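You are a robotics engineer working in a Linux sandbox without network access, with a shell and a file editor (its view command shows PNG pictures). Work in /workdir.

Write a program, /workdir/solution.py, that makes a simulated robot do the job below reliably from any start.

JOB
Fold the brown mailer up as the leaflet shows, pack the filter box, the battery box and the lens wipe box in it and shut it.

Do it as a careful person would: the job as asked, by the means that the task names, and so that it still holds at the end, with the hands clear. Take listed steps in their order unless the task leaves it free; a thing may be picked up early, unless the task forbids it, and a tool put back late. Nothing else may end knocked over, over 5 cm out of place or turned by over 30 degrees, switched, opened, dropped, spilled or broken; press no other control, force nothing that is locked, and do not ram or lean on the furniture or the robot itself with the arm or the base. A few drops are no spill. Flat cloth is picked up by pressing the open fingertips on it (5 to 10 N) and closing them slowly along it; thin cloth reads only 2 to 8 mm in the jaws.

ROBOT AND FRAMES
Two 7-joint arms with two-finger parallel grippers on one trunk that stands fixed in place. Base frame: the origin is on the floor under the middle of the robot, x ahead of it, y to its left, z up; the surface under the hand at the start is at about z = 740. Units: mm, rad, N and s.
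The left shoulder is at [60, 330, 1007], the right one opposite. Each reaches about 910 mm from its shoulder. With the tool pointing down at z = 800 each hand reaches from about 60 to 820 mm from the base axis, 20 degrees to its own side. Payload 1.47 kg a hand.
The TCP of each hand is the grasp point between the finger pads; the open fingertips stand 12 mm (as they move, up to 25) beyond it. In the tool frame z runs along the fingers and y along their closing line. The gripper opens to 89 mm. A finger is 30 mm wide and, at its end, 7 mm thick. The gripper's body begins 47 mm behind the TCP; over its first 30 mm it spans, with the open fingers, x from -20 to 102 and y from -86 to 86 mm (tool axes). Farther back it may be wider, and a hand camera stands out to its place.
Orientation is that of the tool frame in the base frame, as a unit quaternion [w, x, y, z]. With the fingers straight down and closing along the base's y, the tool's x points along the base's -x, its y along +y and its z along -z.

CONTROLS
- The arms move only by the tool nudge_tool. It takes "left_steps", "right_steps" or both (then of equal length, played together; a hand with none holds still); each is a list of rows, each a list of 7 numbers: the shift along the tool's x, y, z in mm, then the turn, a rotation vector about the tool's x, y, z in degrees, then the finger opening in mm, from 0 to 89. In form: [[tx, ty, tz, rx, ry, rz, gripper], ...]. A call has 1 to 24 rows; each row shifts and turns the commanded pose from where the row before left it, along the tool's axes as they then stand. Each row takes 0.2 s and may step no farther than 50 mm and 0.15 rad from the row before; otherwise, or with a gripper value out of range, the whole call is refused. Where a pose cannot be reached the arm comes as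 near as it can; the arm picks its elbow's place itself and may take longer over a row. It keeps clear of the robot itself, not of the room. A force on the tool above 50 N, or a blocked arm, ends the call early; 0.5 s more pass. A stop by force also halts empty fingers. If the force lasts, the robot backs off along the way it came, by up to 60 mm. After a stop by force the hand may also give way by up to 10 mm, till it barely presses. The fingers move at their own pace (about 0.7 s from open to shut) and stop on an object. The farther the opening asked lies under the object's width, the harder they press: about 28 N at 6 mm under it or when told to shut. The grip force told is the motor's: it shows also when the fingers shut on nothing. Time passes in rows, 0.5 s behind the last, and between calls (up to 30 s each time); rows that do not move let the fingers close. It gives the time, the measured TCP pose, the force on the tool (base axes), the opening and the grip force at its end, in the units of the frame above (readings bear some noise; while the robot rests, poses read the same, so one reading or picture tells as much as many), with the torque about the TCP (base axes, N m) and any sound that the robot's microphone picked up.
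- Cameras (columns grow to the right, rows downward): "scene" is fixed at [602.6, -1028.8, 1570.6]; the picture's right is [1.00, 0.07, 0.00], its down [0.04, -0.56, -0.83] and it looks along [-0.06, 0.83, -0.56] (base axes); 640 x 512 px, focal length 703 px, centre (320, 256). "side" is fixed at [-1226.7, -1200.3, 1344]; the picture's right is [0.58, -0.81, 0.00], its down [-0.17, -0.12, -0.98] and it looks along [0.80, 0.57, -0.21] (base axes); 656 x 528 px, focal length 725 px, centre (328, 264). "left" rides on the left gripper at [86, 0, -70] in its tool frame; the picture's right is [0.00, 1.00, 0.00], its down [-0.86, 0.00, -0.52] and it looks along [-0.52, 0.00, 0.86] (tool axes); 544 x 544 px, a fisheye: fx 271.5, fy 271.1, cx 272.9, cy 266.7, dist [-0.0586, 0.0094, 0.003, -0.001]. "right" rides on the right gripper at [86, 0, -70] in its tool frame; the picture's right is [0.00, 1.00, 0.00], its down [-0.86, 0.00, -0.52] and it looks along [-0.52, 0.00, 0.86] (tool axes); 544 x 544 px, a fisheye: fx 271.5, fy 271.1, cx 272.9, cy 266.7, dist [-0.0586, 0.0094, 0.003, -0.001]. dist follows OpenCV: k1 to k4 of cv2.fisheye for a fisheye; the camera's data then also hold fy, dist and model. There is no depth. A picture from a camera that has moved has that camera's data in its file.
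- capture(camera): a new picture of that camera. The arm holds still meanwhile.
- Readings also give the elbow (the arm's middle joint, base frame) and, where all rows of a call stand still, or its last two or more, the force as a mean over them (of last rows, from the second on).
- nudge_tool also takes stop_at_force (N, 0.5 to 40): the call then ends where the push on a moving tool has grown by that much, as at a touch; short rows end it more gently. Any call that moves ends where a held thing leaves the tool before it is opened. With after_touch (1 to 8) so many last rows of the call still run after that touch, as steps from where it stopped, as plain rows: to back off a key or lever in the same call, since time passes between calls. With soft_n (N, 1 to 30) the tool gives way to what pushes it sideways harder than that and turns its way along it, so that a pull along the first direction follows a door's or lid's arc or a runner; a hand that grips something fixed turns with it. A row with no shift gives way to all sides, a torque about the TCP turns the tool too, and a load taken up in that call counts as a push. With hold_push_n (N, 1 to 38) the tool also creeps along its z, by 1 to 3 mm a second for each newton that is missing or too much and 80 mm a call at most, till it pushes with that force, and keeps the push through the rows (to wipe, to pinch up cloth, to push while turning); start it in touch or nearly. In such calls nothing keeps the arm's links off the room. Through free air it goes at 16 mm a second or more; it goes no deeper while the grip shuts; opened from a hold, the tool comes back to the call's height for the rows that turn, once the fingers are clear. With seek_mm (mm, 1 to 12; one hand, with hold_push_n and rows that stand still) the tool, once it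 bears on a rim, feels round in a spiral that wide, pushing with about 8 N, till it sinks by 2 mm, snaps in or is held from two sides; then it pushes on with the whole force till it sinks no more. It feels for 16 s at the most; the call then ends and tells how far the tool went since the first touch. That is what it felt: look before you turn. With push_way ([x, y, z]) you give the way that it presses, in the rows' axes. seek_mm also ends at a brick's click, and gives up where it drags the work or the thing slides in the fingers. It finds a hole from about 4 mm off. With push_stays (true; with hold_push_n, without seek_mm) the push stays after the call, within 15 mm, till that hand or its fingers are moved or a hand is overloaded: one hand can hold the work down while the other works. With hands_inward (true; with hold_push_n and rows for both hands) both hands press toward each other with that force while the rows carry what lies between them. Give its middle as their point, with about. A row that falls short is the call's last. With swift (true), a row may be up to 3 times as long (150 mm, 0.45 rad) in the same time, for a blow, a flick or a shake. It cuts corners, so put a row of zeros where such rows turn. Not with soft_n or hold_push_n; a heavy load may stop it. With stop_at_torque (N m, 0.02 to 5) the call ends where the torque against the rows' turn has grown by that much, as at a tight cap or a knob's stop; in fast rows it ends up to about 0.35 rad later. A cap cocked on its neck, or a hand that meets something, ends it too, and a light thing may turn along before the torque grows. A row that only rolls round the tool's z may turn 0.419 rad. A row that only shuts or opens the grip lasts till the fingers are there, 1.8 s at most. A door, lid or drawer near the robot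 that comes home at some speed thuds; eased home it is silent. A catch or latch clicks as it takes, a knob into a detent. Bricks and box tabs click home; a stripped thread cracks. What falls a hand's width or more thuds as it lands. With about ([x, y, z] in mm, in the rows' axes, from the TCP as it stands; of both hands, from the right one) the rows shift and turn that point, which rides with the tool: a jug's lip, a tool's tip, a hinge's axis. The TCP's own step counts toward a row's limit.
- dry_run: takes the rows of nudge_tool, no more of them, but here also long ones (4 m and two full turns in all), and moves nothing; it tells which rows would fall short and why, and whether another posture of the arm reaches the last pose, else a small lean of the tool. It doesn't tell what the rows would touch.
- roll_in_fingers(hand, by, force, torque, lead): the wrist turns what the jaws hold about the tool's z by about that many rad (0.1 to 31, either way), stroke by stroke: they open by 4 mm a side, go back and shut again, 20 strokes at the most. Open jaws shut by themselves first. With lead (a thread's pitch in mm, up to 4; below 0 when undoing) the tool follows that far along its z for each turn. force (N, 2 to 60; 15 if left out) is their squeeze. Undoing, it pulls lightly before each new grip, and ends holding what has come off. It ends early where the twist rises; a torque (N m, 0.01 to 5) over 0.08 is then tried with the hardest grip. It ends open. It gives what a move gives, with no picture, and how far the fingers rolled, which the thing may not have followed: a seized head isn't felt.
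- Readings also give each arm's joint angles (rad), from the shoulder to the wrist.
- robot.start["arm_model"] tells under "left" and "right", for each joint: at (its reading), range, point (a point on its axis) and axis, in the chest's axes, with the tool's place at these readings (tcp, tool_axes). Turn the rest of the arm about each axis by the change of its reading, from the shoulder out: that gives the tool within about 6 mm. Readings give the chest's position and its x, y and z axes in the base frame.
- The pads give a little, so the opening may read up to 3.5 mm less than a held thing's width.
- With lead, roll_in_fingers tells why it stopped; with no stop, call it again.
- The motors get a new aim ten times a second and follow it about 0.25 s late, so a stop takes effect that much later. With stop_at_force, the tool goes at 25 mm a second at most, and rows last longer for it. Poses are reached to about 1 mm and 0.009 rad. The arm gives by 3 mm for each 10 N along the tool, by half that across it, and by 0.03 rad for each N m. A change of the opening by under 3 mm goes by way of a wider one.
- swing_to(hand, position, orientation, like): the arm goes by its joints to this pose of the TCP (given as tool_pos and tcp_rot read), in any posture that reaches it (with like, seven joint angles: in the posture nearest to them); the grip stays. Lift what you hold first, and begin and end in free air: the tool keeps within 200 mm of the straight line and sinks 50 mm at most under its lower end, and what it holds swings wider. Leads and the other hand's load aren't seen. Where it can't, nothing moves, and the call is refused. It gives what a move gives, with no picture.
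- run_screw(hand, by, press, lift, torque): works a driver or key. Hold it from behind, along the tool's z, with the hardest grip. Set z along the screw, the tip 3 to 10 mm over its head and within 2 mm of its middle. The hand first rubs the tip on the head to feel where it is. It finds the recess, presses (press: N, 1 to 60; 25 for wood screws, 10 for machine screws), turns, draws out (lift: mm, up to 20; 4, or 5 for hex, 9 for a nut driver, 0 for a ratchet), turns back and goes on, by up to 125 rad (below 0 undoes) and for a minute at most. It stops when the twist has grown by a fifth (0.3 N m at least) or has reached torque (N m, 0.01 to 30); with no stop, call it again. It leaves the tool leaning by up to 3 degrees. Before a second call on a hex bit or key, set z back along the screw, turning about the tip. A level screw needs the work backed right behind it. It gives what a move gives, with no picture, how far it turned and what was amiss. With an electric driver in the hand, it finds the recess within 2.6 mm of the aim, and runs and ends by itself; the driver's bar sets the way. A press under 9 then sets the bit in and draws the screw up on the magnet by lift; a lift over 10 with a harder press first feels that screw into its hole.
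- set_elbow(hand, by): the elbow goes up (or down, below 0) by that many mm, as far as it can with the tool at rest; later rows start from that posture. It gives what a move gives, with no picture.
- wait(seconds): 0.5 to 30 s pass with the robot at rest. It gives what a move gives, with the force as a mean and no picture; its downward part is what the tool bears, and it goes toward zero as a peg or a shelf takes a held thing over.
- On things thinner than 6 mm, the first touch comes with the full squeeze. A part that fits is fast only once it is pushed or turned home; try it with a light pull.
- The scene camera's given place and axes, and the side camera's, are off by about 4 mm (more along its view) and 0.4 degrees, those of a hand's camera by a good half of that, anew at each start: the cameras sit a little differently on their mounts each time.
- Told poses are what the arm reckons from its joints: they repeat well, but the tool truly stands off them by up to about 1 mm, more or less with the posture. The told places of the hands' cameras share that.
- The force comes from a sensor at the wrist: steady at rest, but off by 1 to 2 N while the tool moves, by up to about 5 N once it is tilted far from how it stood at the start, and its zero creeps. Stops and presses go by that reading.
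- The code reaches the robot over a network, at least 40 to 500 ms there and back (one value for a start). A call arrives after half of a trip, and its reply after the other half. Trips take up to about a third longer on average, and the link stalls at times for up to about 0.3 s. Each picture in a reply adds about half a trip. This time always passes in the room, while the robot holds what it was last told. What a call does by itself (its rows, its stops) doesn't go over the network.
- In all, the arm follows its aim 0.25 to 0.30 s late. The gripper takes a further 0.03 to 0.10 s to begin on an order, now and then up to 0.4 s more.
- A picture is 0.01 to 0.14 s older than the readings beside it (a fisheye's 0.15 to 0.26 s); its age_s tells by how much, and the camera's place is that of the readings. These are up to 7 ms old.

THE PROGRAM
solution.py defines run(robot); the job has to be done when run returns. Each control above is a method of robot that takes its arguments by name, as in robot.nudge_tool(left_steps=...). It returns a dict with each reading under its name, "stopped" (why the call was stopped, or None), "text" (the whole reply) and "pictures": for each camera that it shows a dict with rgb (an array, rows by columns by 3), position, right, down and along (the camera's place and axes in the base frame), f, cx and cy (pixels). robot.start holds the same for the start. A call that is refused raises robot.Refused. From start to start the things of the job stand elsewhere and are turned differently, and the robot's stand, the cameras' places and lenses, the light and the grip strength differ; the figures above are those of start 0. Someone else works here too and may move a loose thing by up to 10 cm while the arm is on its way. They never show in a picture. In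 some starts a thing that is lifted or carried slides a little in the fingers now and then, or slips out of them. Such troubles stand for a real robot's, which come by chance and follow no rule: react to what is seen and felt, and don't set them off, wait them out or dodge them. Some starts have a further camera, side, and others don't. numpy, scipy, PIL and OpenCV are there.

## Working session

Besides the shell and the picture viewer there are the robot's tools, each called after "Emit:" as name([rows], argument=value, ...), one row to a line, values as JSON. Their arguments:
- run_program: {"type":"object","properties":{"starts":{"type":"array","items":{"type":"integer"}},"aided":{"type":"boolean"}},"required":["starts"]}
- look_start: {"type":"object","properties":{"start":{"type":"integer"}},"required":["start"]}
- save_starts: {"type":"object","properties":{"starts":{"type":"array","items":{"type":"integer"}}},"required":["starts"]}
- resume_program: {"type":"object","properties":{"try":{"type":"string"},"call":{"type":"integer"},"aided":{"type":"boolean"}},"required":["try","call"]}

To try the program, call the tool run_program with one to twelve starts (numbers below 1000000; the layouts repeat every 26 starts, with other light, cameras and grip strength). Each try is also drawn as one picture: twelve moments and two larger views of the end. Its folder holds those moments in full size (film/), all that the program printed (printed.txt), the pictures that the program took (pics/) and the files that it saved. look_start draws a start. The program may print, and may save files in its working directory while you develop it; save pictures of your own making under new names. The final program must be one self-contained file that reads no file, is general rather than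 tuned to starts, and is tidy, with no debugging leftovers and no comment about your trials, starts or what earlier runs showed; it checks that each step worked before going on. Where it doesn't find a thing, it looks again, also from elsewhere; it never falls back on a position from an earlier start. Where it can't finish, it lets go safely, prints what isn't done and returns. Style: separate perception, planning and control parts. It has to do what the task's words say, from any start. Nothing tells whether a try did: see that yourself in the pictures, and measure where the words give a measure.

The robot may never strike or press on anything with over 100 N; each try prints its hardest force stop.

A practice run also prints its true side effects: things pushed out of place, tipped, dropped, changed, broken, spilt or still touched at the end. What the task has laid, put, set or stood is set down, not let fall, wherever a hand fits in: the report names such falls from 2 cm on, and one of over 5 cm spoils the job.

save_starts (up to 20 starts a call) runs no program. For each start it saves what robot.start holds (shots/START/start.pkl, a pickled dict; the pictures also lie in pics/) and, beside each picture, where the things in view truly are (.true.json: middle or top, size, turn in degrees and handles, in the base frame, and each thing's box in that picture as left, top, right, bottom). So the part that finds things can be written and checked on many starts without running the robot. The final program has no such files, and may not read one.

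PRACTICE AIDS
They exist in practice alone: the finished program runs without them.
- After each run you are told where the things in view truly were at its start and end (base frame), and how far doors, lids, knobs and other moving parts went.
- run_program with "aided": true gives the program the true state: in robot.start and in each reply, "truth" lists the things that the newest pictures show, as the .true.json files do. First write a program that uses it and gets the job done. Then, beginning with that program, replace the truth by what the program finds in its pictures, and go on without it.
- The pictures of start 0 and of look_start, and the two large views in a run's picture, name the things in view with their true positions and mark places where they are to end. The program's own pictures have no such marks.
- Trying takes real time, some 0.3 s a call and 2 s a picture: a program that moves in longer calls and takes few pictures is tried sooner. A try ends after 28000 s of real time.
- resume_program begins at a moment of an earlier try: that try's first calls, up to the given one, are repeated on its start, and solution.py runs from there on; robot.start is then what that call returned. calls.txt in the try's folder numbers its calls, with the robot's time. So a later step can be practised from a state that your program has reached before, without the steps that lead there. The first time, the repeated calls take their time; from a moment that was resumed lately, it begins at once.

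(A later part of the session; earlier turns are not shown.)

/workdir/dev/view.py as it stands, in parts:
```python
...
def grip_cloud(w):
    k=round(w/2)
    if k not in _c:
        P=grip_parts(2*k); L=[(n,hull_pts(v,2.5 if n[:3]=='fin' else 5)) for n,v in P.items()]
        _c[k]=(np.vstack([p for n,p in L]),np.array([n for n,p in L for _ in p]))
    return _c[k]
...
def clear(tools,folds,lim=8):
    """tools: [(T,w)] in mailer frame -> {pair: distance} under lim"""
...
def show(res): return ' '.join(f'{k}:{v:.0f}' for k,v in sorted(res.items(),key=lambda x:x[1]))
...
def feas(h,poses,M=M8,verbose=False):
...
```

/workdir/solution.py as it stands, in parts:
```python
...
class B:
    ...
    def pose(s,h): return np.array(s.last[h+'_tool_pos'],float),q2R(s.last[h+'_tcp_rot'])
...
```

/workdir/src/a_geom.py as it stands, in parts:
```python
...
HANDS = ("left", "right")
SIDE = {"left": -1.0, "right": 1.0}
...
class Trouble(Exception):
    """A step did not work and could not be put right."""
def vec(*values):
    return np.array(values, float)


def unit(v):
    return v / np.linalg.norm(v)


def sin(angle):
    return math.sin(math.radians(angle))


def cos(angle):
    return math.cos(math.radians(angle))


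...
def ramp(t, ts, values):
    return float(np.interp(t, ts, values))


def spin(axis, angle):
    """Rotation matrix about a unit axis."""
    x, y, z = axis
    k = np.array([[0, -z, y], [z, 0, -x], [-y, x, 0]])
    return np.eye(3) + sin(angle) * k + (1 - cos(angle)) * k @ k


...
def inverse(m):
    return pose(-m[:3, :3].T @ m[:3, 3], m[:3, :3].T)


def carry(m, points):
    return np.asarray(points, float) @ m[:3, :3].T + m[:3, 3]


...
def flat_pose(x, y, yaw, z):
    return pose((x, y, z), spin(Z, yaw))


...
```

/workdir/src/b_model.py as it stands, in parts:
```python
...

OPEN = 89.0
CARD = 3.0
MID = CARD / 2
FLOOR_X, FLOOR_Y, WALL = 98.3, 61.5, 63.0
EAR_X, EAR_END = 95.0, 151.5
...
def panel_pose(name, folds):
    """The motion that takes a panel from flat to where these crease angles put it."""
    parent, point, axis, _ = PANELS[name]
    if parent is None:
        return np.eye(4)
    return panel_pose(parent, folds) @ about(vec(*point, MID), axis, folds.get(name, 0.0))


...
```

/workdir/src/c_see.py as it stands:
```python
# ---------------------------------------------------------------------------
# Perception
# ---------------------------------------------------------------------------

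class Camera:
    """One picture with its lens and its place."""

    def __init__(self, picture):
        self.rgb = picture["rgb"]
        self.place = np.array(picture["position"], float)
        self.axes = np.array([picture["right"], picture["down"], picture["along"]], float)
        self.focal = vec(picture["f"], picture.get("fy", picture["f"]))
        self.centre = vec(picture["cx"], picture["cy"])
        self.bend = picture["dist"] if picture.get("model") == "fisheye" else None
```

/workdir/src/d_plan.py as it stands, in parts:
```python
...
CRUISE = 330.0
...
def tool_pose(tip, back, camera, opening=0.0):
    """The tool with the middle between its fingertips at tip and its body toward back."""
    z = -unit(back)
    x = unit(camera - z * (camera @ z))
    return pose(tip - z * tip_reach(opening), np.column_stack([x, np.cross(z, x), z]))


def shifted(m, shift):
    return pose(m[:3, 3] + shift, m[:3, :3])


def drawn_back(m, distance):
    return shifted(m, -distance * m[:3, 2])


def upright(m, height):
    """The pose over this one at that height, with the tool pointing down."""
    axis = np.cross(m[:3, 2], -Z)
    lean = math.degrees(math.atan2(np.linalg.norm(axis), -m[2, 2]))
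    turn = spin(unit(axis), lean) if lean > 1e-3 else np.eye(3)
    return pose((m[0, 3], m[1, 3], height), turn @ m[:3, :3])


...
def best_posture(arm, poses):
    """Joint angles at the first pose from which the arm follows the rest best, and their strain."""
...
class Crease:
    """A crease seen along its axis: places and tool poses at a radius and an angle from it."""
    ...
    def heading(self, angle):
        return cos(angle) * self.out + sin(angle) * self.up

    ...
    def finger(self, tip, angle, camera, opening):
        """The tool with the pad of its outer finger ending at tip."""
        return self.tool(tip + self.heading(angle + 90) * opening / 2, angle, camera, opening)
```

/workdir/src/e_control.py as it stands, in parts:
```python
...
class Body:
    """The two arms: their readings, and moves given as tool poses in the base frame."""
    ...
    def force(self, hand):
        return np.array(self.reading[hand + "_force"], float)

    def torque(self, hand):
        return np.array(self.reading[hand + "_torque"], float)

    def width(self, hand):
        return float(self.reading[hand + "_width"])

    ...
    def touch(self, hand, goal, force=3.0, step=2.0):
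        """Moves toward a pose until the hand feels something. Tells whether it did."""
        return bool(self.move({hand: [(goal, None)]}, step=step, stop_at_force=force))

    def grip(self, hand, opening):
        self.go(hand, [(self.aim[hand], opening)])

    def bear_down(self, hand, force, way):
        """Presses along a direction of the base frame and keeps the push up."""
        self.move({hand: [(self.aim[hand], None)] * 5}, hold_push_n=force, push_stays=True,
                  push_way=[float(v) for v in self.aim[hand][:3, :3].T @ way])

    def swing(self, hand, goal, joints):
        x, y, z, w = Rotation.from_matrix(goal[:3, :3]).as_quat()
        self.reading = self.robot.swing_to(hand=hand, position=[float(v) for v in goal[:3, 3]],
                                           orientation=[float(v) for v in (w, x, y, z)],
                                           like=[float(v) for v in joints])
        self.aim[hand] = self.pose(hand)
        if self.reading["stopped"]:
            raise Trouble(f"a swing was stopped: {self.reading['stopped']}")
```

```bash
cd /workdir; cat >> src/d_plan.py <<'E'
LIFT_OPENING = 40.0
LIFT_LEAN = 82.0
REST = 67.0


def lifting_path(crease, camera, radius, drop):
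    """Raises a flat panel to 60 degrees by the friction of a pad that bears on its edge."""
    stops = [(radius, 5), (radius, 15), (radius, 30), (radius, 45), (radius - 3, 60)]
    return [crease.finger(crease.at(r, a) - drop * Z, LIFT_LEAN, camera, LIFT_OPENING) for r, a in stops]


def bending_path(crease, camera, peak, rest):
    """Takes a raised panel on to the peak angle and lets it come back."""
    radius = crease.reach - 19
    angles = [*np.arange(90, peak, 15), peak]
    stops = [(radius + 4, 75), *((radius, a) for a in angles + angles[-2::-2]), (radius, rest - 6)]
    return [crease.finger(crease.at(r, a), 90 if a > 75 else 86, camera, LIFT_OPENING) for r, a in stops]


def ear_grasp(wall, ear, slant=29.0, opening=0.0):
    """The right hand on the right back ear, with the back wall and the ear at these angles."""
    flat = tool_pose(vec(EAR_X + 36, FLOOR_Y + 32, MID), vec(cos(slant), sin(slant), 0), Y, opening)
    return panel_pose("right back ear", {"back": wall, "right back ear": ear}) @ flat, opening


def back_wall_path():
    """Overbends the back wall by its ear, which has to lie flat by the time the wall is upright."""
    up = [(wall, ramp(wall, (0, 90), (60, 0))) for wall in (10, 20, 30, 45, 60, 75, 90, 105, 120, 131)]
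    down = [(110, 0), (90, 0), (REST, 12)]
    return [ear_grasp(wall, ear) for wall, ear in up + down]


def ear_path(hand, wall, wall_angle):
    """Sweeps an ear inward with the shut fingers."""
    s, end = SIDE[hand], 1.0 if wall == "back" else -1.0
    crease = Crease(f"{hand} {wall} ear", {wall: wall_angle}, along=end * (FLOOR_Y + 28))
    rise = panel_pose(wall, {wall: wall_angle})[:3, :3] @ (end * Y)
    lean = 38.0 if wall == "back" else 0.0
    back = cos(lean) * rise + sin(lean) * s * X
    stops = [(46, -35), (42, 0), (40, 30), (39, 60), (39, 85), (39, 106), (39, 70), (44, 30)]
    return [(tool_pose(crease.at(r, a), back, s * X), 0.0) for r, a in stops]


E
cat > src/f_job.py <<'E'
# ---------------------------------------------------------------------------
# The job
# ---------------------------------------------------------------------------

class Job:
    def __init__(self, robot):
        self.body = Body(robot)
        self.frame = None
        self.folds = {}

    def placed(self, path):
        return [(self.frame @ m, opening) for m, opening in path]

    def go(self, hand, path, **options):
        self.body.go(hand, self.placed(path), **options)

    def where(self, hand):
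        return inverse(self.frame) @ self.body.aim[hand]

    def felt(self, hand):
        return self.frame[:3, :3].T @ self.body.force(hand)

    def come(self, hand, path):
        """Brings a hand over the path's first pose, in a posture that suits the whole path."""
        path = self.placed([(upright(path[0][0], CRUISE), path[0][1])] + path)
        joints, cost = best_posture(self.body.arms[hand], [m for m, _ in path])
        if cost > 6.0:
            raise Trouble(f"the {hand} arm does not reach its work")
        self.body.swing(hand, path[0][0], joints)
        self.body.opening[hand] = path[0][1]

    def rise(self, hand, distance=60.0):
        away = drawn_back(self.where(hand), distance)
        self.go(hand, [(away, None), (upright(away, CRUISE), None)])

    def park(self, hand):
        goal = pose((330, -SIDE[hand] * 300, self.frame[2, 3] + CRUISE), spin(Z, 180) @ np.diag([-1.0, 1, -1]))
        self.body.swing(hand, goal, best_posture(self.body.arms[hand], [goal])[0])

    def hold(self, hand, x, y, camera, back=Z):
        """Presses the mailer on the table with the shut fingers."""
        spot = tool_pose(vec(x, y, CARD), back, camera)
        self.come(hand, [(spot, 0.0)])
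        self.go(hand, [(shifted(spot, 100 * Z), 0.0), (shifted(spot, 7 * Z), 0.0)])
        if not self.body.touch(hand, self.frame @ shifted(spot, -6 * Z)):
            raise Trouble("the mailer is not under the hand")
        self.body.bear_down(hand, 18.0, -Z)

    def lift(self, hand, crease, camera, then):
        """Raises a flat panel by its edge. The path that is to follow decides the posture."""
        def at(radius, drop):
            return crease.finger(crease.at(radius, 0) - drop * Z, LIFT_LEAN, camera, LIFT_OPENING)
        outside = crease.reach + 8
        self.come(hand, [at(outside, 0)] + then)
        self.go(hand, [at(outside, -90), at(outside, -6)])
        free = self.felt(hand)
        self.body.touch(hand, self.frame @ at(outside, 7)[0])
        drop = at(outside, 0)[0][2, 3] - self.where(hand)[2, 3] + 0.7
        radius = crease.reach - 5
        self.go(hand, [at(outside, drop), at(radius, drop)], step=3)
        push = (self.felt(hand) - free) @ crease.out
        self.note("lift", drop, push)
        self.go(hand, lifting_path(crease, camera, radius, drop), step=4)
        self.note("lifted", self.felt(hand) - free)

    def raise_front(self):
        crease = Crease("front", along=-35)
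        bend = bending_path(crease, X, 131, REST)
        self.hold("left", -35, 100, -X, vec(-0.2, 0.1, 1))
        self.lift("right", crease, X, bend)
        self.go("right", bend, step=8)
        self.rise("right")
        self.rise("left")

    def raise_back(self):
        crease = Crease("right back ear", along=FLOOR_Y + 26)
        turn = back_wall_path()
        self.hold("left", -40, FLOOR_Y + 26, -X)
        self.lift("right", crease, Y, turn)
        self.go("right", [crease.finger(crease.at(40, 58), 62, Y, LIFT_OPENING),
                          ear_grasp(0, 60, opening=LIFT_OPENING)], step=8)
        self.body.grip("right", 0)
        self.note("grasp", self.body.width("right"))
        self.rise("left")
        self.park("left")
        for stop in turn:
            self.go("right", [stop], step=10, turn=5)
            self.note("turn", self.felt("right"), self.body.torque("right") * 100)
        self.body.grip("right", 30)
        self.rise("right")

E
cat > dev/hook.py <<'E'

np.set_printoptions(suppress=True, precision=1, linewidth=200)
AB={'left':'L','right':'R','front':'f','back':'b','inner':'in','outer':'out','wall':'','lid':'lid','tuck':'tuck','flap':'','ear':'e','wing':'w','top':'top'}
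def angles(truth):
    o=[]
    for t in truth or []:
        if 'now' in t and abs(t['now'])>0.9: o.append(''.join(AB[x] for x in t['name'].split()[2:])+'=%.0f'%t['now'])
        if t['name']=='brown mailer': o.append('M%s y%.0f t%.0f'%(np.array(t['centre']).astype(int),t['yaw'],t['tilt']))
    return ' '.join(sorted(o))
def _note(self,tag,*v):
    print('%5.1f'%self.body.reading['time'],tag,*[np.round(x,1) if not isinstance(x,str) else x for x in v],'|',angles(self.body.reading.get('truth')))
Job.note=_note
def shot(job,*cams):
    for c in cams or ('scene',):
        r=job.body.robot.capture(camera=c); print('   pic',c,angles(r.get('truth')))
def true_frame(truth):
    """mailer frame from the rounded truth"""
    m=[t for t in truth if t['name']=='brown mailer'][0]
    return flat_pose(m['centre'][0],m['centre'][1],m['yaw'],740)
E
cat > dev/build.sh <<'E'
#!/bin/bash
# build.sh [experiment]  -> solution.py
cd /workdir
if [ -z "$1" ]; then cat src/[a-z]_*.py > solution.py; else cat src/[a-z]_*.py dev/hook.py dev/$1.py > solution.py; fi
python3 -c "compile(open('/workdir/solution.py').read(),'s','exec')"
E
chmod +x dev/build.sh
cat > dev/x1.py <<'E'
def run(robot):
    job=Job(robot); job.frame=flat_pose(519.3,-2.6,-87.8,740)
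    try:
        job.park('right')
        job.raise_front(); job.note('front')
        job.park('right')
        job.raise_back(); job.note('back')
        job.park('right')
        shot(job)
    except Trouble as e: print('TROUBLE',e); shot(job)
E
dev/build.sh x1
cat > /tmp/t.py <<'E'
exec(open('/workdir/dev/view.py').read())
c=Crease('front',along=-35)
H=(tool_pose(vec(-35,100,3),vec(-.2,.1,1),-X),0)
feas('left',[H[0]])
for p in bending_path(c,X,131,67): print(show(clear([p,H],{},5)))
feas('right',[p for p,_ in bending_path(c,X,131,67)])
c=Crease('right back ear',along=87.5)
H=(tool_pose(vec(-40,87.5,3),Z,-X),0)
feas('left',[H[0]])
print(show(clear([ear_grasp(0,60,opening=40),H],{'front':67,'right back ear':45},8)))
feas('right',[c.finger(c.at(64,0),82,Y,40)[0]]+[p for p,_ in back_wall_path()])
for h in HANDS:
  for w in ('front','back'):
    P=ear_path(h,w,67)
    for p,e in zip(P,(0,25,55,85,110,130,95,67)):
        print(h,w,e,show(clear([p],{'front':67,'back':67,f'{h} {w} ear':e,'left top':47,'left inner':47,'right top':47,'right inner':47},8)))
    feas(h,[p for p,_ in P])
E
python3 /tmp/t.py
```

```text
left cost 0.17 min [  0.49   0.58  -0.21   0.81   0.13   0.9    1.8    0.01 231.73] max [  0.59   0.79  -0.09   1.49   0.37   1.67   2.04   0.15 242.61]
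1fin1-back:-1 1fin-1-back:-1
1fin1-back:-1 1fin-1-back:-1
1fin1-back:-1 1fin-1-back:-1 HH lk-1-body:36
1fin1-back:-1 1fin-1-back:-1 HH lk-1-body:25
1fin1-back:-1 1fin-1-back:-1 HH lk-1-body:19
1fin1-back:-1 1fin-1-back:-1 HH lk-1-body:25
1fin1-back:-1 1fin-1-back:-1
1fin1-back:-1 1fin-1-back:-1
right cost 0.09 min [ 0.69  0.2  -0.02  1.48 -0.06  0.66  2.22  0.   29.46] max [ 0.77  0.53 -0.    2.03  0.    1.45  2.33  0.09 31.59]
left cost 0.12 min [  0.6    0.52  -0.2    0.96   0.1    0.84   2.01   0.   214.41] max [  0.63   0.75  -0.16   1.57   0.15   1.61   2.05   0.1  244.59]
1fin1-back:0 1fin-1-back:0 0fin1-right back ear:4
right cost 0.30 min [  -1.33    0.52    0.76    1.21   -0.97    0.32   -1.87    0.   -286.17] max [  -0.26    1.75    1.3     2.22   -0.24    1.58    0.58    0.17 -141.67]
left front 0 
left front 25 0fin1-left front ear:1
left front 55 0fin1-left front ear:-1 0fin-1-left front ear:4
left front 85 0fin1-left front ear:-1 0fin-1-left front ear:-0
left front 110 0fin-1-left front ear:-1 0fin1-left front ear:1 0kn-1-left front ear:6
left front 130 0fin-1-left front ear:-1 0fin1-left front ear:3 0kn-1-left front ear:6
left front 95 0fin-1-left front ear:-1 0fin1-left front ear:-0 0kn-1-left front ear:7
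left front 67 0fin1-left front ear:7
left cost 1.14 min [ -1.35  -0.61   0.92   1.99   0.39   0.01   1.74   0.   202.43] max [ -0.57  -0.37   2.05   2.71   0.68   1.47   1.82   0.25 246.65]
left back 0 
left back 25 0fin-1-left back ear:5
left back 55 0fin-1-left inner:-1 0kn-1-left inner:-1 0fin-1-left back ear:2 0box-left wing:5 0fin1-left inner:6 0fin1-left back ear:8
left back 85 0fin-1-left back ear:3 0kn1-left inner:3 0fin1-left back ear:3 0kn-1-left inner:4
left back 110 0body-left wing:-1 0fin1-left back ear:2 0fin-1-left back ear:4 0kn1-left wing:6
left back 130 0body-left wing:-1 0lk1-left wing:-1 0fin1-left back ear:1 0kn1-left wing:3
left back 95 0fin1-left back ear:3 0fin-1-left back ear:3 0body-left wing:4 0kn1-left inner:7
left back 67 0fin-1-left inner:-1 0kn-1-left inner:-0 0fin1-left inner:1
left cost 0.15 min [  0.1    0.42  -0.25   1.21   0.1    1.17   1.37   0.   274.29] max [  0.49   0.86  -0.02   1.74   0.82   1.53   2.01   0.13 308.57]
right front 0 
right front 25 0fin-1-right front ear:1
right front 55 0fin-1-right front ear:-1 0fin1-right front ear:4
right front 85 0fin-1-right front ear:-1 0fin1-right front ear:-0
right front 110 0fin1-right front ear:-1 0fin-1-right front ear:1 0kn1-right front ear:6
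right front 130 0fin1-right front ear:-1 0fin-1-right front ear:3 0kn1-right front ear:6
right front 95 0fin1-right front ear:-1 0fin-1-right front ear:-0 0kn1-right front ear:7
right front 67 0fin-1-right front ear:7
right cost 1.07 min [   1.11   -0.51   -1.09    1.99   -0.88   -0.03    2.34    0.   -141.53] max [   1.61    0.21   -0.62    2.69   -0.36    1.45    2.89    0.23 -104.99]
right back 0 
right back 25 0fin1-right back ear:5
right back 55 0fin1-right inner:-1 0kn1-right inner:-1 0fin1-right back ear:2 0box-right wing:5 0fin-1-right back ear:8
right back 85 0fin1-right back ear:3 0kn-1-right inner:3 0fin-1-right back ear:3 0kn1-right inner:4
right back 110 0body-right wing:-1 0fin-1-right back ear:2 0fin1-right back ear:4 0kn-1-right wing:6
right back 130 0body-right wing:-1 0lk-1-right wing:-1 0fin-1-right back ear:1 0kn-1-right wing:3
right back 95 0fin-1-right back ear:3 0fin1-right back ear:3 0body-right wing:4 0kn-1-right inner:7
right back 67 0fin1-right inner:-1 0kn1-right inner:-0 0fin-1-right inner:5
right cost 0.16 min [   0.09    0.47   -0.25    1.12    0.11    1.24    1.36    0.01 -238.64] max [   0.48    0.94   -0.02    1.64    0.76    1.56    1.92    0.14 -146.13]
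```

Emit:
run_program(starts=[8], aided=true)

```text
start 8: the program ran to its end; ended at 91 s after 44 calls; force stops 0; side effects: none; picture: runs/013_start8/film.png
truly, at the start (base frame, mm): brown mailer middle [519.0, -3.0, 741.0], turned -88.0 degrees; filter box middle [422.0, 283.0, 748.0], turned 164.0 degrees; brown mailer inside top [523.0, -2.0, 743.0], turned -88.0 degrees; battery box middle [412.0, -294.0, 751.0], turned -157.0 degrees; lens wipe box middle [686.0, -254.0, 749.0], turned 56.0 degrees; brown mailer right inner wall middle [526.0, -202.0, 741.0], turned to 0.0 degrees (shut 90.0, open 0.0); brown mailer right wall top middle [525.0, -167.0, 741.0], turned to 0.0 degrees (shut 90.0, open 0.0); brown mailer right front ear middle [432.0, -128.0, 741.0], turned to -0.0 degrees (shut 90.0, open 0.0); brown mailer right outer wall middle [524.0, -133.0, 741.0], turned to 0.0 degrees (shut 90.0, open 0.0); brown mailer right back ear middle [615.0, -122.0, 741.0], turned to 0.0 degrees (shut 90.0, open 0.0); brown mailer left front ear middle [423.0, 116.0, 741.0], turned to -0.0 degrees (shut 90.0, open 0.0); brown mailer front wall middle [426.0, -6.0, 741.0], turned to 0.0 degrees (shut 90.0, open 0.0); brown mailer left outer wall middle [515.0, 127.0, 741.0], turned to 0.0 degrees (shut 90.0, open 0.0); brown mailer left wall top middle [513.0, 162.0, 741.0], turned to 0.0 degrees (shut 90.0, open 0.0); brown mailer left inner wall middle [512.0, 196.0, 741.0], turned to 0.0 degrees (shut 90.0, open 0.0); brown mailer right lid wing middle [708.0, -106.0, 741.0], turned to 0.0 degrees (shut 90.0, open 0.0)
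truly, at the end (base frame, mm): brown mailer middle [536.0, -2.0, 742.0], turned -88.0 degrees; filter box middle [422.0, 283.0, 748.0], turned 164.0 degrees; brown mailer inside top [540.0, -1.0, 743.0], turned -88.0 degrees; battery box middle [412.0, -294.0, 751.0], turned -157.0 degrees; lens wipe box middle [686.0, -254.0, 749.0], turned 56.0 degrees; brown mailer right front ear middle [462.0, -127.0, 766.0], turned to 0.0 degrees (shut 90.0, open 0.0); brown mailer left front ear middle [452.0, 118.0, 766.0], turned to -0.0 degrees (shut 90.0, open 0.0); brown mailer left inner wall middle [528.0, 197.0, 742.0], turned to -0.0 degrees (shut 90.0, open 0.0); brown mailer right inner wall middle [543.0, -201.0, 742.0], turned to 0.0 degrees (shut 90.0, open 0.0); brown mailer left wall top middle [529.0, 163.0, 742.0], turned to -0.0 degrees (shut 90.0, open 0.0); brown mailer right wall top middle [542.0, -166.0, 742.0], turned to 0.1 degrees (shut 90.0, open 0.0); brown mailer left outer wall middle [531.0, 128.0, 742.0], turned to 0.2 degrees (shut 90.0, open 0.0); brown mailer right outer wall middle [541.0, -131.0, 741.0], turned to -0.0 degrees (shut 90.0, open 0.0); brown mailer front wall middle [456.0, -5.0, 767.0], turned to 55.3 degrees (shut 90.0, open 0.0)
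truly, parts that move: brown mailer right inner wall turns from 90 (shut) to 0 (open) degrees: 0 at the start, 0 to 0 on the way, 0 at the end; brown mailer right wall top turns from 90 (shut) to 0 (open) degrees: 0 at the start, 0 to 0.1 on the way, 0.1 at the end; brown mailer right front ear turns from 90 (shut) to 0 (open) degrees: -0 at the start, -0 to -0 on the way, 0 at the end; brown mailer right outer wall turns from 90 (shut) to 0 (open) degrees: 0 at the start, 0 to 0.2 on the way, -0 at the end; brown mailer right back ear turns from 90 (shut) to 0 (open) degrees: 0 at the start, 0 to 0.2 on the way, 0.2 at the end; brown mailer left front ear turns from 90 (shut) to 0 (open) degrees: -0 at the start, -0 to -0 on the way, -0 at the end; brown mailer front wall turns from 90 (shut) to 0 (open) degrees: 0 at the start, 0 to 112.5 on the way, 55.3 at the end; brown mailer left outer wall turns from 90 (shut) to 0 (open) degrees: 0 at the start, 0 to 1.2 on the way, 0.2 at the end
 24.7 lift 0.7 3.7 | M[521  -3 742] y-88 t0
 29.2 lifted [  1.4 -16.7   2.8] | Lout=1 M[535  -2 752] y-88 t10 b=10 f=13
 35.1 front | M[534  -1 741] y-88 t0 f=55
 53.8 lift -2.3 1.2 | M[536  -2 742] y-88 t0
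 58.5 lifted [0.1 0.3 0.3] | M[536  -2 742] y-88 t0
 61.7 grasp 0.0 | M[536  -2 742] y-88 t0
 68.3 turn [-0.6  0.2 -0.7] [-5.  5.  6.] | M[536  -2 742] y-88 t0 f=55
 69.7 turn [-0.6  0.9 -1. ] [-1. 15. 12.] | M[536  -2 742] y-88 t0 f=55
 70.9 turn [-0.8  0.6 -1.2] [ 0. 11.  7.] | M[536  -2 742] y-88 t0 f=55
 72.4 turn [-0.4  1.2 -1.6] [12. 16. 13.] | M[536  -2 742] y-88 t0 f=55
 73.8 turn [-0.5  1.7 -2.5] [22. 18. 21.] | M[536  -2 742] y-88 t0 f=55
 75.2 turn [ 0.1  1.5 -2.1] [24. 15. 19.] | M[536  -2 742] y-88 t0 f=55
 76.5 turn [-0.4  1.3 -1.8] [16. 14. 16.] | M[536  -2 742] y-88 t0 f=55
 77.7 turn [ 0.4  1.5 -1.9] [24. 12. 19.] | M[536  -2 742] y-88 t0 f=55
 78.9 turn [ 0.3  1.5 -1.9] [24.  9. 19.] | M[536  -2 742] y-88 t0 f=55
 80.1 turn [ 0.4  2.1 -2.1] [28.  7. 27.] | M[536  -2 742] y-88 t0 f=55
 81.7 turn [-0.3  1.5 -2.4] [26. 10. 19.] | M[536  -2 742] y-88 t0 f=55
 83.1 turn [-0.1  1.3 -2.2] [23. 12. 15.] | M[536  -2 742] y-88 t0 f=55
 84.9 turn [-0.1  1.1 -1.6] [15. 13. 13.] | M[536  -2 742] y-88 t0 f=55
 88.8 back | M[536  -2 742] y-88 t0 f=55
   pic scene M[536  -2 742] y-88 t0 f=55
```

```bash
cd /workdir; cat > /tmp/t.py <<'E'
exec(open('/workdir/dev/view.py').read())
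def hh(a,b):
    p=carry(a[0],grip_cloud(a[1])[0]); q=carry(b[0],grip_cloud(b[1])[0]); return cKDTree(p).query(q)[0].min()
for along,hx,hy in((-20,-40,25),(-20,-40,35),(30,10,30),(30,0,30)):
  c=Crease('front',along=along); P=bending_path(c,X,131,67)[4]
  for l,b in((30,15),(40,10),(35,25),(20,30)):
    o=[]
    for cam in (-X,Y,-Y):
        H=(tool_pose(vec(hx,hy,3),vec(-sin(l)/cos(l),sin(b)/cos(b),1),cam),0)
        o.append('%.0f'%hh(P,H))
    print(along,hx,hy,l,b,o)
E
python3 /tmp/t.py
```

```text
-20 -40 25 30 15 ['6', '4', '4']
-20 -40 25 40 10 ['10', '10', '8']
-20 -40 25 35 25 ['15', '12', '12']
-20 -40 25 20 30 ['4', '1', '0']
-20 -40 35 30 15 ['13', '6', '6']
-20 -40 35 40 10 ['17', '17', '15']
-20 -40 35 35 25 ['24', '14', '14']
-20 -40 35 20 30 ['8', '10', '1']
30 10 30 30 15 ['10', '5', '5']
30 10 30 40 10 ['14', '14', '11']
30 10 30 35 25 ['19', '13', '13']
30 10 30 20 30 ['8', '5', '1']
30 0 30 30 15 ['11', '15', '15']
30 0 30 40 10 ['19', '18', '16']
30 0 30 35 25 ['22', '23', '23']
30 0 30 20 30 ['14', '8', '3']
```

```bash
cd /workdir; python3 - <<'E'
s=open('src/d_plan.py').read()
a=s.index('def bending_path'); b=s.index('def ear_grasp')
s=s[:a]+'''def bending_path(crease, camera, peak, rest):
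    """Takes a raised panel on to the peak angle and lets it come back."""
    radius = crease.reach - 19
    angles = [*np.arange(90, peak - 5, 15), peak]
    path = [crease.finger(crease.at(radius + 4, 75), 86, camera, LIFT_OPENING)]
    for a in angles + angles[-2::-2] + [rest - 8]:
        path.append(crease.finger(crease.at(radius, a), ramp(a, (90, 130), (86, 70)), camera, 28.0))
    return path


'''+s[b:]
open('src/d_plan.py','w').write(s)
s=open('src/f_job.py').read()
s=s.replace('''Crease("front", along=-35)''','''Crease("front", along=30)''').replace("X, 131, REST)","X, 133, REST)")
s=s.replace('''self.hold("left", -35, 100, -X, vec(-0.2, 0.1, 1))''','''self.hold("left", 15, 28, -X, vec(-0.4, 0.35, 1))''')
s=s.replace('''        self.go("right", bend, step=8)
''','''        self.go("right", bend[:5], step=8)
        self.note("peak", self.felt("right"))
        self.go("right", bend[5:], step=8)
''')
s=s.replace('''        self.body.bear_down(hand, 18.0, -Z)
''','''        self.note("touched", self.where(hand)[:3, 3] - spot[:3, 3])
        self.body.bear_down(hand, 18.0, -Z)
        self.note("held", self.where(hand)[:3, 3] - spot[:3, 3], self.felt(hand))
''')
open('src/f_job.py','w').write(s)
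E
dev/build.sh x1
cat > /tmp/t.py <<'E'
exec(open('/workdir/dev/view.py').read())
def hh(a,b):
    p=carry(a[0],grip_cloud(a[1])[0]); q=carry(b[0],grip_cloud(b[1])[0]); return cKDTree(p).query(q)[0].min()
c=Crease('front',along=30)
H=(tool_pose(vec(15,28,3),vec(-.4,.35,1),-X),0)
print([round(hh(P,H)) for P in bending_path(c,X,133,67)]); feas('left',[H[0]])
E
python3 /tmp/t.py
```

```text
[23, 22, 19, 16, 14, 16, 22, 42]
left cost 0.20 min [  0.43   0.45  -0.14   1.11   0.06   1.02   1.78   0.   243.75] max [  0.69   0.79   0.02   1.56   0.55   1.56   2.24   0.19 253.25]
```

Emit:
run_program(starts=[8], aided=true)

```text
start 8: the program ran to its end; ended at 64 s after 27 calls; force stops 1, the hardest at 50 N; side effects: spares box back is still touched; picture: runs/014_start8/film.png
truly, at the start (base frame, mm): brown mailer middle [519.0, -3.0, 741.0], turned -88.0 degrees; filter box middle [422.0, 283.0, 748.0], turned 164.0 degrees; brown mailer inside top [523.0, -2.0, 743.0], turned -88.0 degrees; battery box middle [412.0, -294.0, 751.0], turned -157.0 degrees; lens wipe box middle [686.0, -254.0, 749.0], turned 56.0 degrees; brown mailer right inner wall middle [526.0, -202.0, 741.0], turned to 0.0 degrees (shut 90.0, open 0.0); brown mailer right wall top middle [525.0, -167.0, 741.0], turned to 0.0 degrees (shut 90.0, open 0.0); brown mailer right front ear middle [432.0, -128.0, 741.0], turned to -0.0 degrees (shut 90.0, open 0.0); brown mailer right outer wall middle [524.0, -133.0, 741.0], turned to 0.0 degrees (shut 90.0, open 0.0); brown mailer right back ear middle [615.0, -122.0, 741.0], turned to 0.0 degrees (shut 90.0, open 0.0); brown mailer left front ear middle [423.0, 116.0, 741.0], turned to -0.0 degrees (shut 90.0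, open 0.0); brown mailer front wall middle [426.0, -6.0, 741.0], turned to 0.0 degrees (shut 90.0, open 0.0); brown mailer left outer wall middle [515.0, 127.0, 741.0], turned to 0.0 degrees (shut 90.0, open 0.0); brown mailer left wall top middle [513.0, 162.0, 741.0], turned to 0.0 degrees (shut 90.0, open 0.0); brown mailer left inner wall middle [512.0, 196.0, 741.0], turned to 0.0 degrees (shut 90.0, open 0.0); brown mailer right lid wing middle [708.0, -106.0, 741.0], turned to 0.0 degrees (shut 90.0, open 0.0)
truly, at the end (base frame, mm): brown mailer middle [526.0, 18.0, 741.0], turned -85.0 degrees; filter box middle [422.0, 283.0, 748.0], turned 164.0 degrees; brown mailer inside top [530.0, 18.0, 743.0], turned -85.0 degrees; battery box middle [412.0, -294.0, 751.0], turned -157.0 degrees; lens wipe box middle [686.0, -254.0, 749.0], turned 56.0 degrees; brown mailer back wall middle [619.0, 25.0, 741.0], turned to -0.0 degrees (shut 90.0, open 0.0); brown mailer right back ear middle [627.0, -95.0, 753.0], turned to 23.7 degrees (shut 90.0, open 0.0); brown mailer lid middle [710.0, 32.0, 742.0], turned to 0.1 degrees (shut 90.0, open 0.0); brown mailer left back ear middle [608.0, 147.0, 742.0], turned to 0.4 degrees (shut 90.0, open 0.0); brown mailer right wall top middle [539.0, -147.0, 742.0], turned to -0.0 degrees (shut 90.0, open 0.0); brown mailer right lid wing middle [720.0, -78.0, 742.0], turned to 0.4 degrees (shut 90.0, open 0.0); brown mailer right outer wall middle [536.0, -112.0, 742.0], turned to 0.0 degrees (shut 90.0, open 0.0); brown mailer right inner wall middle [542.0, -181.0, 742.0], turned to -0.0 degrees (shut 90.0, open 0.0); brown mailer left lid wing middle [702.0, 143.0, 742.0], turned to 0.3 degrees (shut 90.0, open 0.0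); brown mailer left outer wall middle [516.0, 147.0, 742.0], turned to 0.2 degrees (shut 90.0, open 0.0); brown mailer left wall top middle [513.0, 182.0, 742.0], turned to -0.0 degrees (shut 90.0, open 0.0)
truly, parts that move: brown mailer right inner wall turns from 90 (shut) to 0 (open) degrees: 0 at the start, 0 to 0 on the way, -0 at the end; brown mailer right wall top turns from 90 (shut) to 0 (open) degrees: 0 at the start, 0 to 0 on the way, -0 at the end; brown mailer right front ear turns from 90 (shut) to 0 (open) degrees: -0 at the start, -0 to -0 on the way, 0 at the end; brown mailer right outer wall turns from 90 (shut) to 0 (open) degrees: 0 at the start, 0 to 0.1 on the way, 0 at the end; brown mailer right back ear turns from 90 (shut) to 0 (open) degrees: 0 at the start, 0 to 56.5 on the way, 23.7 at the end; brown mailer left front ear turns from 90 (shut) to 0 (open) degrees: -0 at the start, -0 to -0 on the way, -0 at the end; brown mailer front wall turns from 90 (shut) to 0 (open) degrees: 0 at the start, 0 to 0.5 on the way, 0.4 at the end; brown mailer left outer wall turns from 90 (shut) to 0 (open) degrees: 0 at the start, 0 to 0.2 on the way, 0.2 at the end
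 13.6 touched [0.9 1.  6.1] | M[519  -3 741] y-88 t0
 15.2 held [1.4 2.  5.1] [-6.1 -6.7 18.4] | M[520  -3 741] y-88 t0
 24.4 lift 0.8 4.8 | M[520  -3 741] y-88 t0
 28.4 lifted [-0.2 -0.3  0.4] | M[522  -4 741] y-88 t0
 31.0 peak [0.3 1.1 0.1] | M[522  -4 741] y-88 t0
 37.9 front | M[521  -4 741] y-88 t0
 46.4 touched [ 0.6  0.8 -0.3] | M[522  -4 741] y-88 t0
 48.0 held [ 1.6  3.  -0.6] [-3.5 -6.1 18.4] | M[523  -4 742] y-88 t0
 56.9 lift 0.7 8.4 | M[524  -4 742] y-88 t0
 60.9 lifted [10.  -5.9 12.9] | M[524  -4 742] y-88 t0 Rbe=56
TROUBLE a move was stopped: stopped in row 1 (left hand): the force on the tool passed its limit at 50 N (the readings are from after the stop); the commanded pose is now the measured one
   pic scene M[526  18 741] y-85 t0 Rbe=24
```

```bash
cd /workdir; python3 - <<'E'
s=open('src/d_plan.py').read()
a=s.index('def lifting_path'); b=s.index('def ear_grasp')
s=s[:a]+'''def lifting_path(crease, camera, drop):
    """Raises a flat panel by the friction of a pad that bears on its edge, and lets it spring back."""
    stops = [(-5, 5), (-5, 15), (-4.5, 30), (-4, 45), (-3.5, 60), (-3, 72), (-2, 55), (10, 42)]
    return [crease.finger(crease.at(crease.reach + r, a) - drop * Z, LIFT_LEAN, camera, LIFT_OPENING)
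            for r, a in stops]


def shovel_path(crease, camera, lean):
    """Gets the outer finger under a slightly raised panel and takes it up until both lie parallel."""
    def under(angle, depth, gap):
        edge = crease.at(crease.reach, angle) - gap * crease.heading(lean + 90)
        return crease.finger(edge - depth * crease.heading(lean), lean, camera, LIFT_OPENING)
    return [under(33, -10, 13), under(33, OVERLAP - 3, 11), under(35, OVERLAP, 0),
            under((35 + lean) / 2, OVERLAP, 0), under(lean, OVERLAP, 0)]


def bending_path(crease, camera, peak, rest):
    """Takes a slightly raised panel on to the peak angle and lets it come back."""
    angles = [*np.arange(85, peak - 5, 15), peak]
    return shovel_path(crease, camera, 70) + [
        crease.finger(crease.at(crease.reach - OVERLAP, a), 70, camera, 28.0)
        for a in angles + angles[-2::-2] + [rest - 10]]


'''+s[b:]
s=s.replace("REST = 67.0","OVERLAP = 19.0\nREST = 67.0")
open('src/d_plan.py','w').write(s)
s=open('src/f_job.py').read()
a=s.index('    def hold(')
s=s[:a]+'''    def hold(self, hand, x, y, camera, back=Z):
        """Presses the mailer on the table with the shut fingers."""
        spot = resting(tool_pose(vec(x, y, CARD), back, camera))
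        self.come(hand, [(spot, 0.0)])
        self.go(hand, [(shifted(spot, 100 * Z), 0.0), (shifted(spot, 6 * Z), 0.0)])
        free = self.body.force(hand)
        if not self.body.touch(hand, self.frame @ shifted(spot, -6 * Z)):
            raise Trouble("the mailer is not under the hand")
        self.note("touched", self.where(hand)[:3, 3] - spot[:3, 3])
        self.body.press(hand, 24.0, free)
        self.note("held", self.where(hand)[:3, 3] - spot[:3, 3], self.body.force(hand) - free)

    def lift(self, hand, crease, camera, then):
        """Raises a flat panel by its edge. The path that is to follow decides the posture."""
        def at(beyond, drop):
            tip = crease.at(crease.reach + beyond, 0) - drop * Z
            return crease.finger(tip, LIFT_LEAN, camera, LIFT_OPENING)
        self.come(hand, [at(8, 0)] + then)
        self.go(hand, [at(8, -90), at(8, -6)])
        free = self.felt(hand)
        self.body.touch(hand, self.frame @ at(8, 7)[0])
        drop = at(8, 0)[0][2, 3] - self.where(hand)[2, 3] + 0.7
        self.go(hand, [at(8, drop), at(-5, drop)], step=3)
        for _ in range(3):
            push = (self.felt(hand) - free) @ crease.out
            self.note("lift", drop, self.felt(hand) - free)
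            if 6.5 < push < 10.0:
                break
            crease.point += crease.out * (push - 8.0) / SIDE_STIFFNESS
            self.go(hand, [at(-5, drop)], step=3)
        for stop in lifting_path(crease, camera, drop):
            self.go(hand, [stop], step=4)
            self.note("lifting", self.felt(hand) - free)

    def raise_front(self):
        crease = Crease("front", along=30)
        self.hold("left", 15, 28, -X, vec(-0.4, 0.35, 1))
        self.lift("right", crease, X, bending_path(crease, X, 133, REST))
        free = self.felt("right")
        for stop in bending_path(crease, X, 133, REST):
            self.go("right", [stop], step=8)
            self.note("bend", self.felt("right") - free)
        self.rise("right")
        self.rise("left")

    def raise_back(self):
        crease = Crease("right back ear", along=FLOOR_Y + 26)
        turn = back_wall_path()
        self.hold("left", -40, FLOOR_Y + 26, -X)
        self.lift("right", crease, Y, turn)
        self.go("right", shovel_path(crease, Y, 60) + [ear_grasp(0, 60, opening=LIFT_OPENING)], step=8)
        self.note("shovel")
        self.body.grip("right", 0)
        self.note("grasp", self.body.width("right"))
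        self.rise("left")
        self.park("left")
        for stop in turn:
            self.go("right", [stop], step=10, turn=5)
            self.note("turn", self.felt("right"), self.body.torque("right") * 100)
        self.body.grip("right", 30)
        self.rise("right")

'''
open('src/f_job.py','w').write(s)
s=open('src/d_plan.py').read()
s=s.replace('''def drawn_back''','''def resting(m):
    """The pose raised until the corners of the shut fingertips are as high as their middle was."""
    return shifted(m, (15 * abs(m[2, 0]) + 5 * abs(m[2, 1])) * Z)


def drawn_back''')
open('src/d_plan.py','w').write(s)
s=open('src/b_model.py').read()
s=s.replace("OPEN = 89.0\n","OPEN = 89.0\nSIDE_STIFFNESS, END_STIFFNESS = 1.4, 3.3\n")
open('src/b_model.py','w').write(s)
s=open('src/e_control.py').read()
a=s.index('    def bear_down'); b=s.index('    def swing')
s=s[:a]+'''    def press(self, hand, force, free):
        """From a touch, presses straight down. The arm gives outward under load, which is made up for."""
        inward = unit((self.arms[hand].points[0] - self.aim[hand][:3, 3]) * (1, 1, 0))
        shift = force / END_STIFFNESS * (0.8 * inward - Z)
        for _ in range(3):
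            self.go(hand, [(shifted(self.aim[hand], shift), None)], step=2.5)
            error = self.force(hand) - free - force * Z
            print('   press', shift, error)
            if np.linalg.norm(error[:2]) < 2.5 and abs(error[2]) < 4.0:
                break
            shift = error / (2.0, 2.0, END_STIFFNESS)

'''+s[b:]
open('src/e_control.py','w').write(s)
E
dev/build.sh x1
```

```text
(no output)
```

Emit:
run_program(starts=[8], aided=true)

```text
start 8: the program ran to its end; ended at 130 s after 79 calls; force stops 0; side effects: none; picture: runs/015_start8/film.png
truly, at the start (base frame, mm): brown mailer middle [519.0, -3.0, 741.0], turned -88.0 degrees; filter box middle [422.0, 283.0, 748.0], turned 164.0 degrees; brown mailer inside top [523.0, -2.0, 743.0], turned -88.0 degrees; battery box middle [412.0, -294.0, 751.0], turned -157.0 degrees; lens wipe box middle [686.0, -254.0, 749.0], turned 56.0 degrees; brown mailer right inner wall middle [526.0, -202.0, 741.0], turned to 0.0 degrees (shut 90.0, open 0.0); brown mailer right wall top middle [525.0, -167.0, 741.0], turned to 0.0 degrees (shut 90.0, open 0.0); brown mailer right front ear middle [432.0, -128.0, 741.0], turned to -0.0 degrees (shut 90.0, open 0.0); brown mailer right outer wall middle [524.0, -133.0, 741.0], turned to 0.0 degrees (shut 90.0, open 0.0); brown mailer right back ear middle [615.0, -122.0, 741.0], turned to 0.0 degrees (shut 90.0, open 0.0); brown mailer left front ear middle [423.0, 116.0, 741.0], turned to -0.0 degrees (shut 90.0, open 0.0); brown mailer front wall middle [426.0, -6.0, 741.0], turned to 0.0 degrees (shut 90.0, open 0.0); brown mailer left outer wall middle [515.0, 127.0, 741.0], turned to 0.0 degrees (shut 90.0, open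 0.0); brown mailer left wall top middle [513.0, 162.0, 741.0], turned to 0.0 degrees (shut 90.0, open 0.0); brown mailer left inner wall middle [512.0, 196.0, 741.0], turned to 0.0 degrees (shut 90.0, open 0.0); brown mailer right lid wing middle [708.0, -106.0, 741.0], turned to 0.0 degrees (shut 90.0, open 0.0)
truly, at the end (base frame, mm): brown mailer middle [529.0, 23.0, 741.0], turned -88.0 degrees; filter box middle [422.0, 283.0, 748.0], turned 164.0 degrees; brown mailer inside top [533.0, 23.0, 743.0], turned -88.0 degrees; battery box middle [412.0, -294.0, 751.0], turned -157.0 degrees; lens wipe box middle [686.0, -254.0, 749.0], turned 56.0 degrees; brown mailer left front ear middle [433.0, 141.0, 742.0], turned to -0.0 degrees (shut 90.0, open 0.0); brown mailer left inner wall middle [521.0, 222.0, 742.0], turned to -0.0 degrees (shut 90.0, open 0.0); brown mailer left wall top middle [523.0, 187.0, 742.0], turned to -0.0 degrees (shut 90.0, open 0.0); brown mailer right front ear middle [442.0, -103.0, 742.0], turned to 0.0 degrees (shut 90.0, open 0.0); brown mailer right inner wall middle [537.0, -176.0, 743.0], turned to -0.0 degrees (shut 90.0, open 0.0); brown mailer left outer wall middle [524.0, 152.0, 742.0], turned to 0.0 degrees (shut 90.0, open 0.0); brown mailer right wall top middle [536.0, -142.0, 742.0], turned to 0.1 degrees (shut 90.0, open 0.0); brown mailer right outer wall middle [534.0, -107.0, 742.0], turned to 0.8 degrees (shut 90.0, open 0.0); brown mailer front wall middle [437.0, 19.0, 742.0], turned to 0.8 degrees (shut 90.0, open 0.0)
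truly, parts that move: brown mailer right inner wall turns from 90 (shut) to 0 (open) degrees: 0 at the start, 0 to 0 on the way, -0 at the end; brown mailer right wall top turns from 90 (shut) to 0 (open) degrees: 0 at the start, 0 to 0.1 on the way, 0.1 at the end; brown mailer right front ear turns from 90 (shut) to 0 (open) degrees: -0 at the start, -0 to -0 on the way, 0 at the end; brown mailer right outer wall turns from 90 (shut) to 0 (open) degrees: 0 at the start, 0 to 0.8 on the way, 0.8 at the end; brown mailer right back ear turns from 90 (shut) to 0 (open) degrees: 0 at the start, 0 to 0 on the way, 0 at the end; brown mailer left front ear turns from 90 (shut) to 0 (open) degrees: -0 at the start, -0 to -0 on the way, -0 at the end; brown mailer front wall turns from 90 (shut) to 0 (open) degrees: 0 at the start, 0 to 2.3 on the way, 0.8 at the end; brown mailer left outer wall turns from 90 (shut) to 0 (open) degrees: 0 at the start, 0 to 0 on the way, 0 at the end
4] | M[530  -2 741] y-87 t0
 43.5 bend [ 0.2 -0.1 -0.3] | M[530  -2 741] y-87 t0
 44.7 bend [ 0.1  0.4 -0.4] | M[530  -2 741] y-87 t0
 46.0 bend [ 0.1  0.3 -0.2] | M[530  -2 741] y-87 t0
 46.8 bend [ 0.4  0.2 -0.5] | M[530  -2 741] y-87 t0
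 47.8 bend [ 0.3  0.3 -0.6] | M[530  -2 741] y-87 t0
 48.8 bend [ 0.1 -0.2 -0.6] | M[530  -2 741] y-87 t0
 49.8 bend [-0.3  0.4 -0.1] | M[530  -2 741] y-87 t0
 50.7 bend [ 0.2  0.3 -0.5] | M[530  -2 741] y-87 t0
 51.9 bend [ 0.4 -0.  -0.3] | M[530  -2 741] y-87 t0
 53.1 bend [ 0.4  0.3 -0.2] | M[530  -2 741] y-87 t0
 57.8 front | M[530  -2 741] y-87 t0
 66.4 touched [-0.2  1.1 -0.3] | M[531  -2 742] y-87 t0
   press [-5.1  2.7 -7.3] [  3.7  -1.3 -15.6]
   press [ 1.9 -0.6 -4.7] [-5.3  2.8 -5.5]
   press [-2.6  1.4 -1.7] [-2.3  0.6 -5.5]
 70.0 held [ -3.9  -4.7 -13.9] [-2.3  0.6 18.5] | M[530  -1 741] y-87 t0
 78.9 lift 0.8 [ 3.3 -0.8  2.6] | M[530  10 742] y-87 t0
 79.9 lift 0.8 [ 3.1 -0.6  2.2] | M[529  14 741] y-87 t0
 80.8 lift 0.8 [ 3.1 -0.3  2.1] | M[529  17 741] y-87 t0
 83.6 lifting [ 0.3 -0.3 -0.2] | M[529  23 741] y-88 t0
 84.8 lifting [ 0.4 -0.2  0.1] | M[529  23 741] y-88 t0
 86.2 lifting [ 0.4  0.2 -0.3] | M[529  23 741] y-88 t0
 87.6 lifting [ 0.6  0.1 -0.2] | M[529  23 741] y-88 t0
 89.0 lifting [ 0.3  0.4 -0.7] | M[529  23 741] y-88 t0
 90.2 lifting [ 0.2 -0.1 -0.5] | M[529  23 741] y-88 t0
 91.5 lifting [ 0.   0.  -0.4] | M[529  23 741] y-88 t0
 93.1 lifting [ 0.6 -0.1 -0.3] | M[529  23 741] y-88 t0
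 97.7 shovel | M[529  23 741] y-88 t0
 98.6 grasp 0.0 | M[529  23 741] y-88 t0
105.4 turn [-1.1  0.8 -0.4] [-11.  11.  13.] | M[529  23 741] y-88 t0
106.6 turn [-0.6  1.1 -0.8] [-3. 16. 11.] | M[529  23 741] y-88 t0
107.8 turn [-0.4  1.2 -1.4] [ 6. 17. 12.] | M[529  23 741] y-88 t0
109.3 turn [-0.7  1.3 -2.2] [14. 15. 15.] | M[529  23 741] y-88 t0
110.8 turn [-0.3  1.5 -1.8] [16. 16. 19.] | M[529  23 741] y-88 t0
112.4 turn [-0.3  1.2 -2.4] [25. 13. 15.] | M[529  23 741] y-88 t0
113.8 turn [-0.6  1.3 -2. ] [18. 12. 17.] | M[529  23 741] y-88 t0
115.0 turn [-0.2  1.3 -2.1] [22. 10. 16.] | M[529  23 741] y-88 t0
116.1 turn [ 0.6  1.9 -2.9] [39.  8. 26.] | M[529  23 741] y-88 t0
117.3 turn [ 0.4  2.3 -2.3] [30.  7. 30.] | M[529  23 741] y-88 t0
118.9 turn [ 0.2  2.  -2.5] [31. 12. 25.] | M[529  23 741] y-88 t0
120.3 turn [-0.1  1.5 -2. ] [20. 15. 19.] | M[529  23 741] y-88 t0
122.1 turn [-0.3  1.5 -1.9] [18. 16. 20.] | M[529  23 741] y-88 t0
126.5 back | M[529  23 741] y-88 t0
   pic scene M[529  23 741] y-88 t0
```

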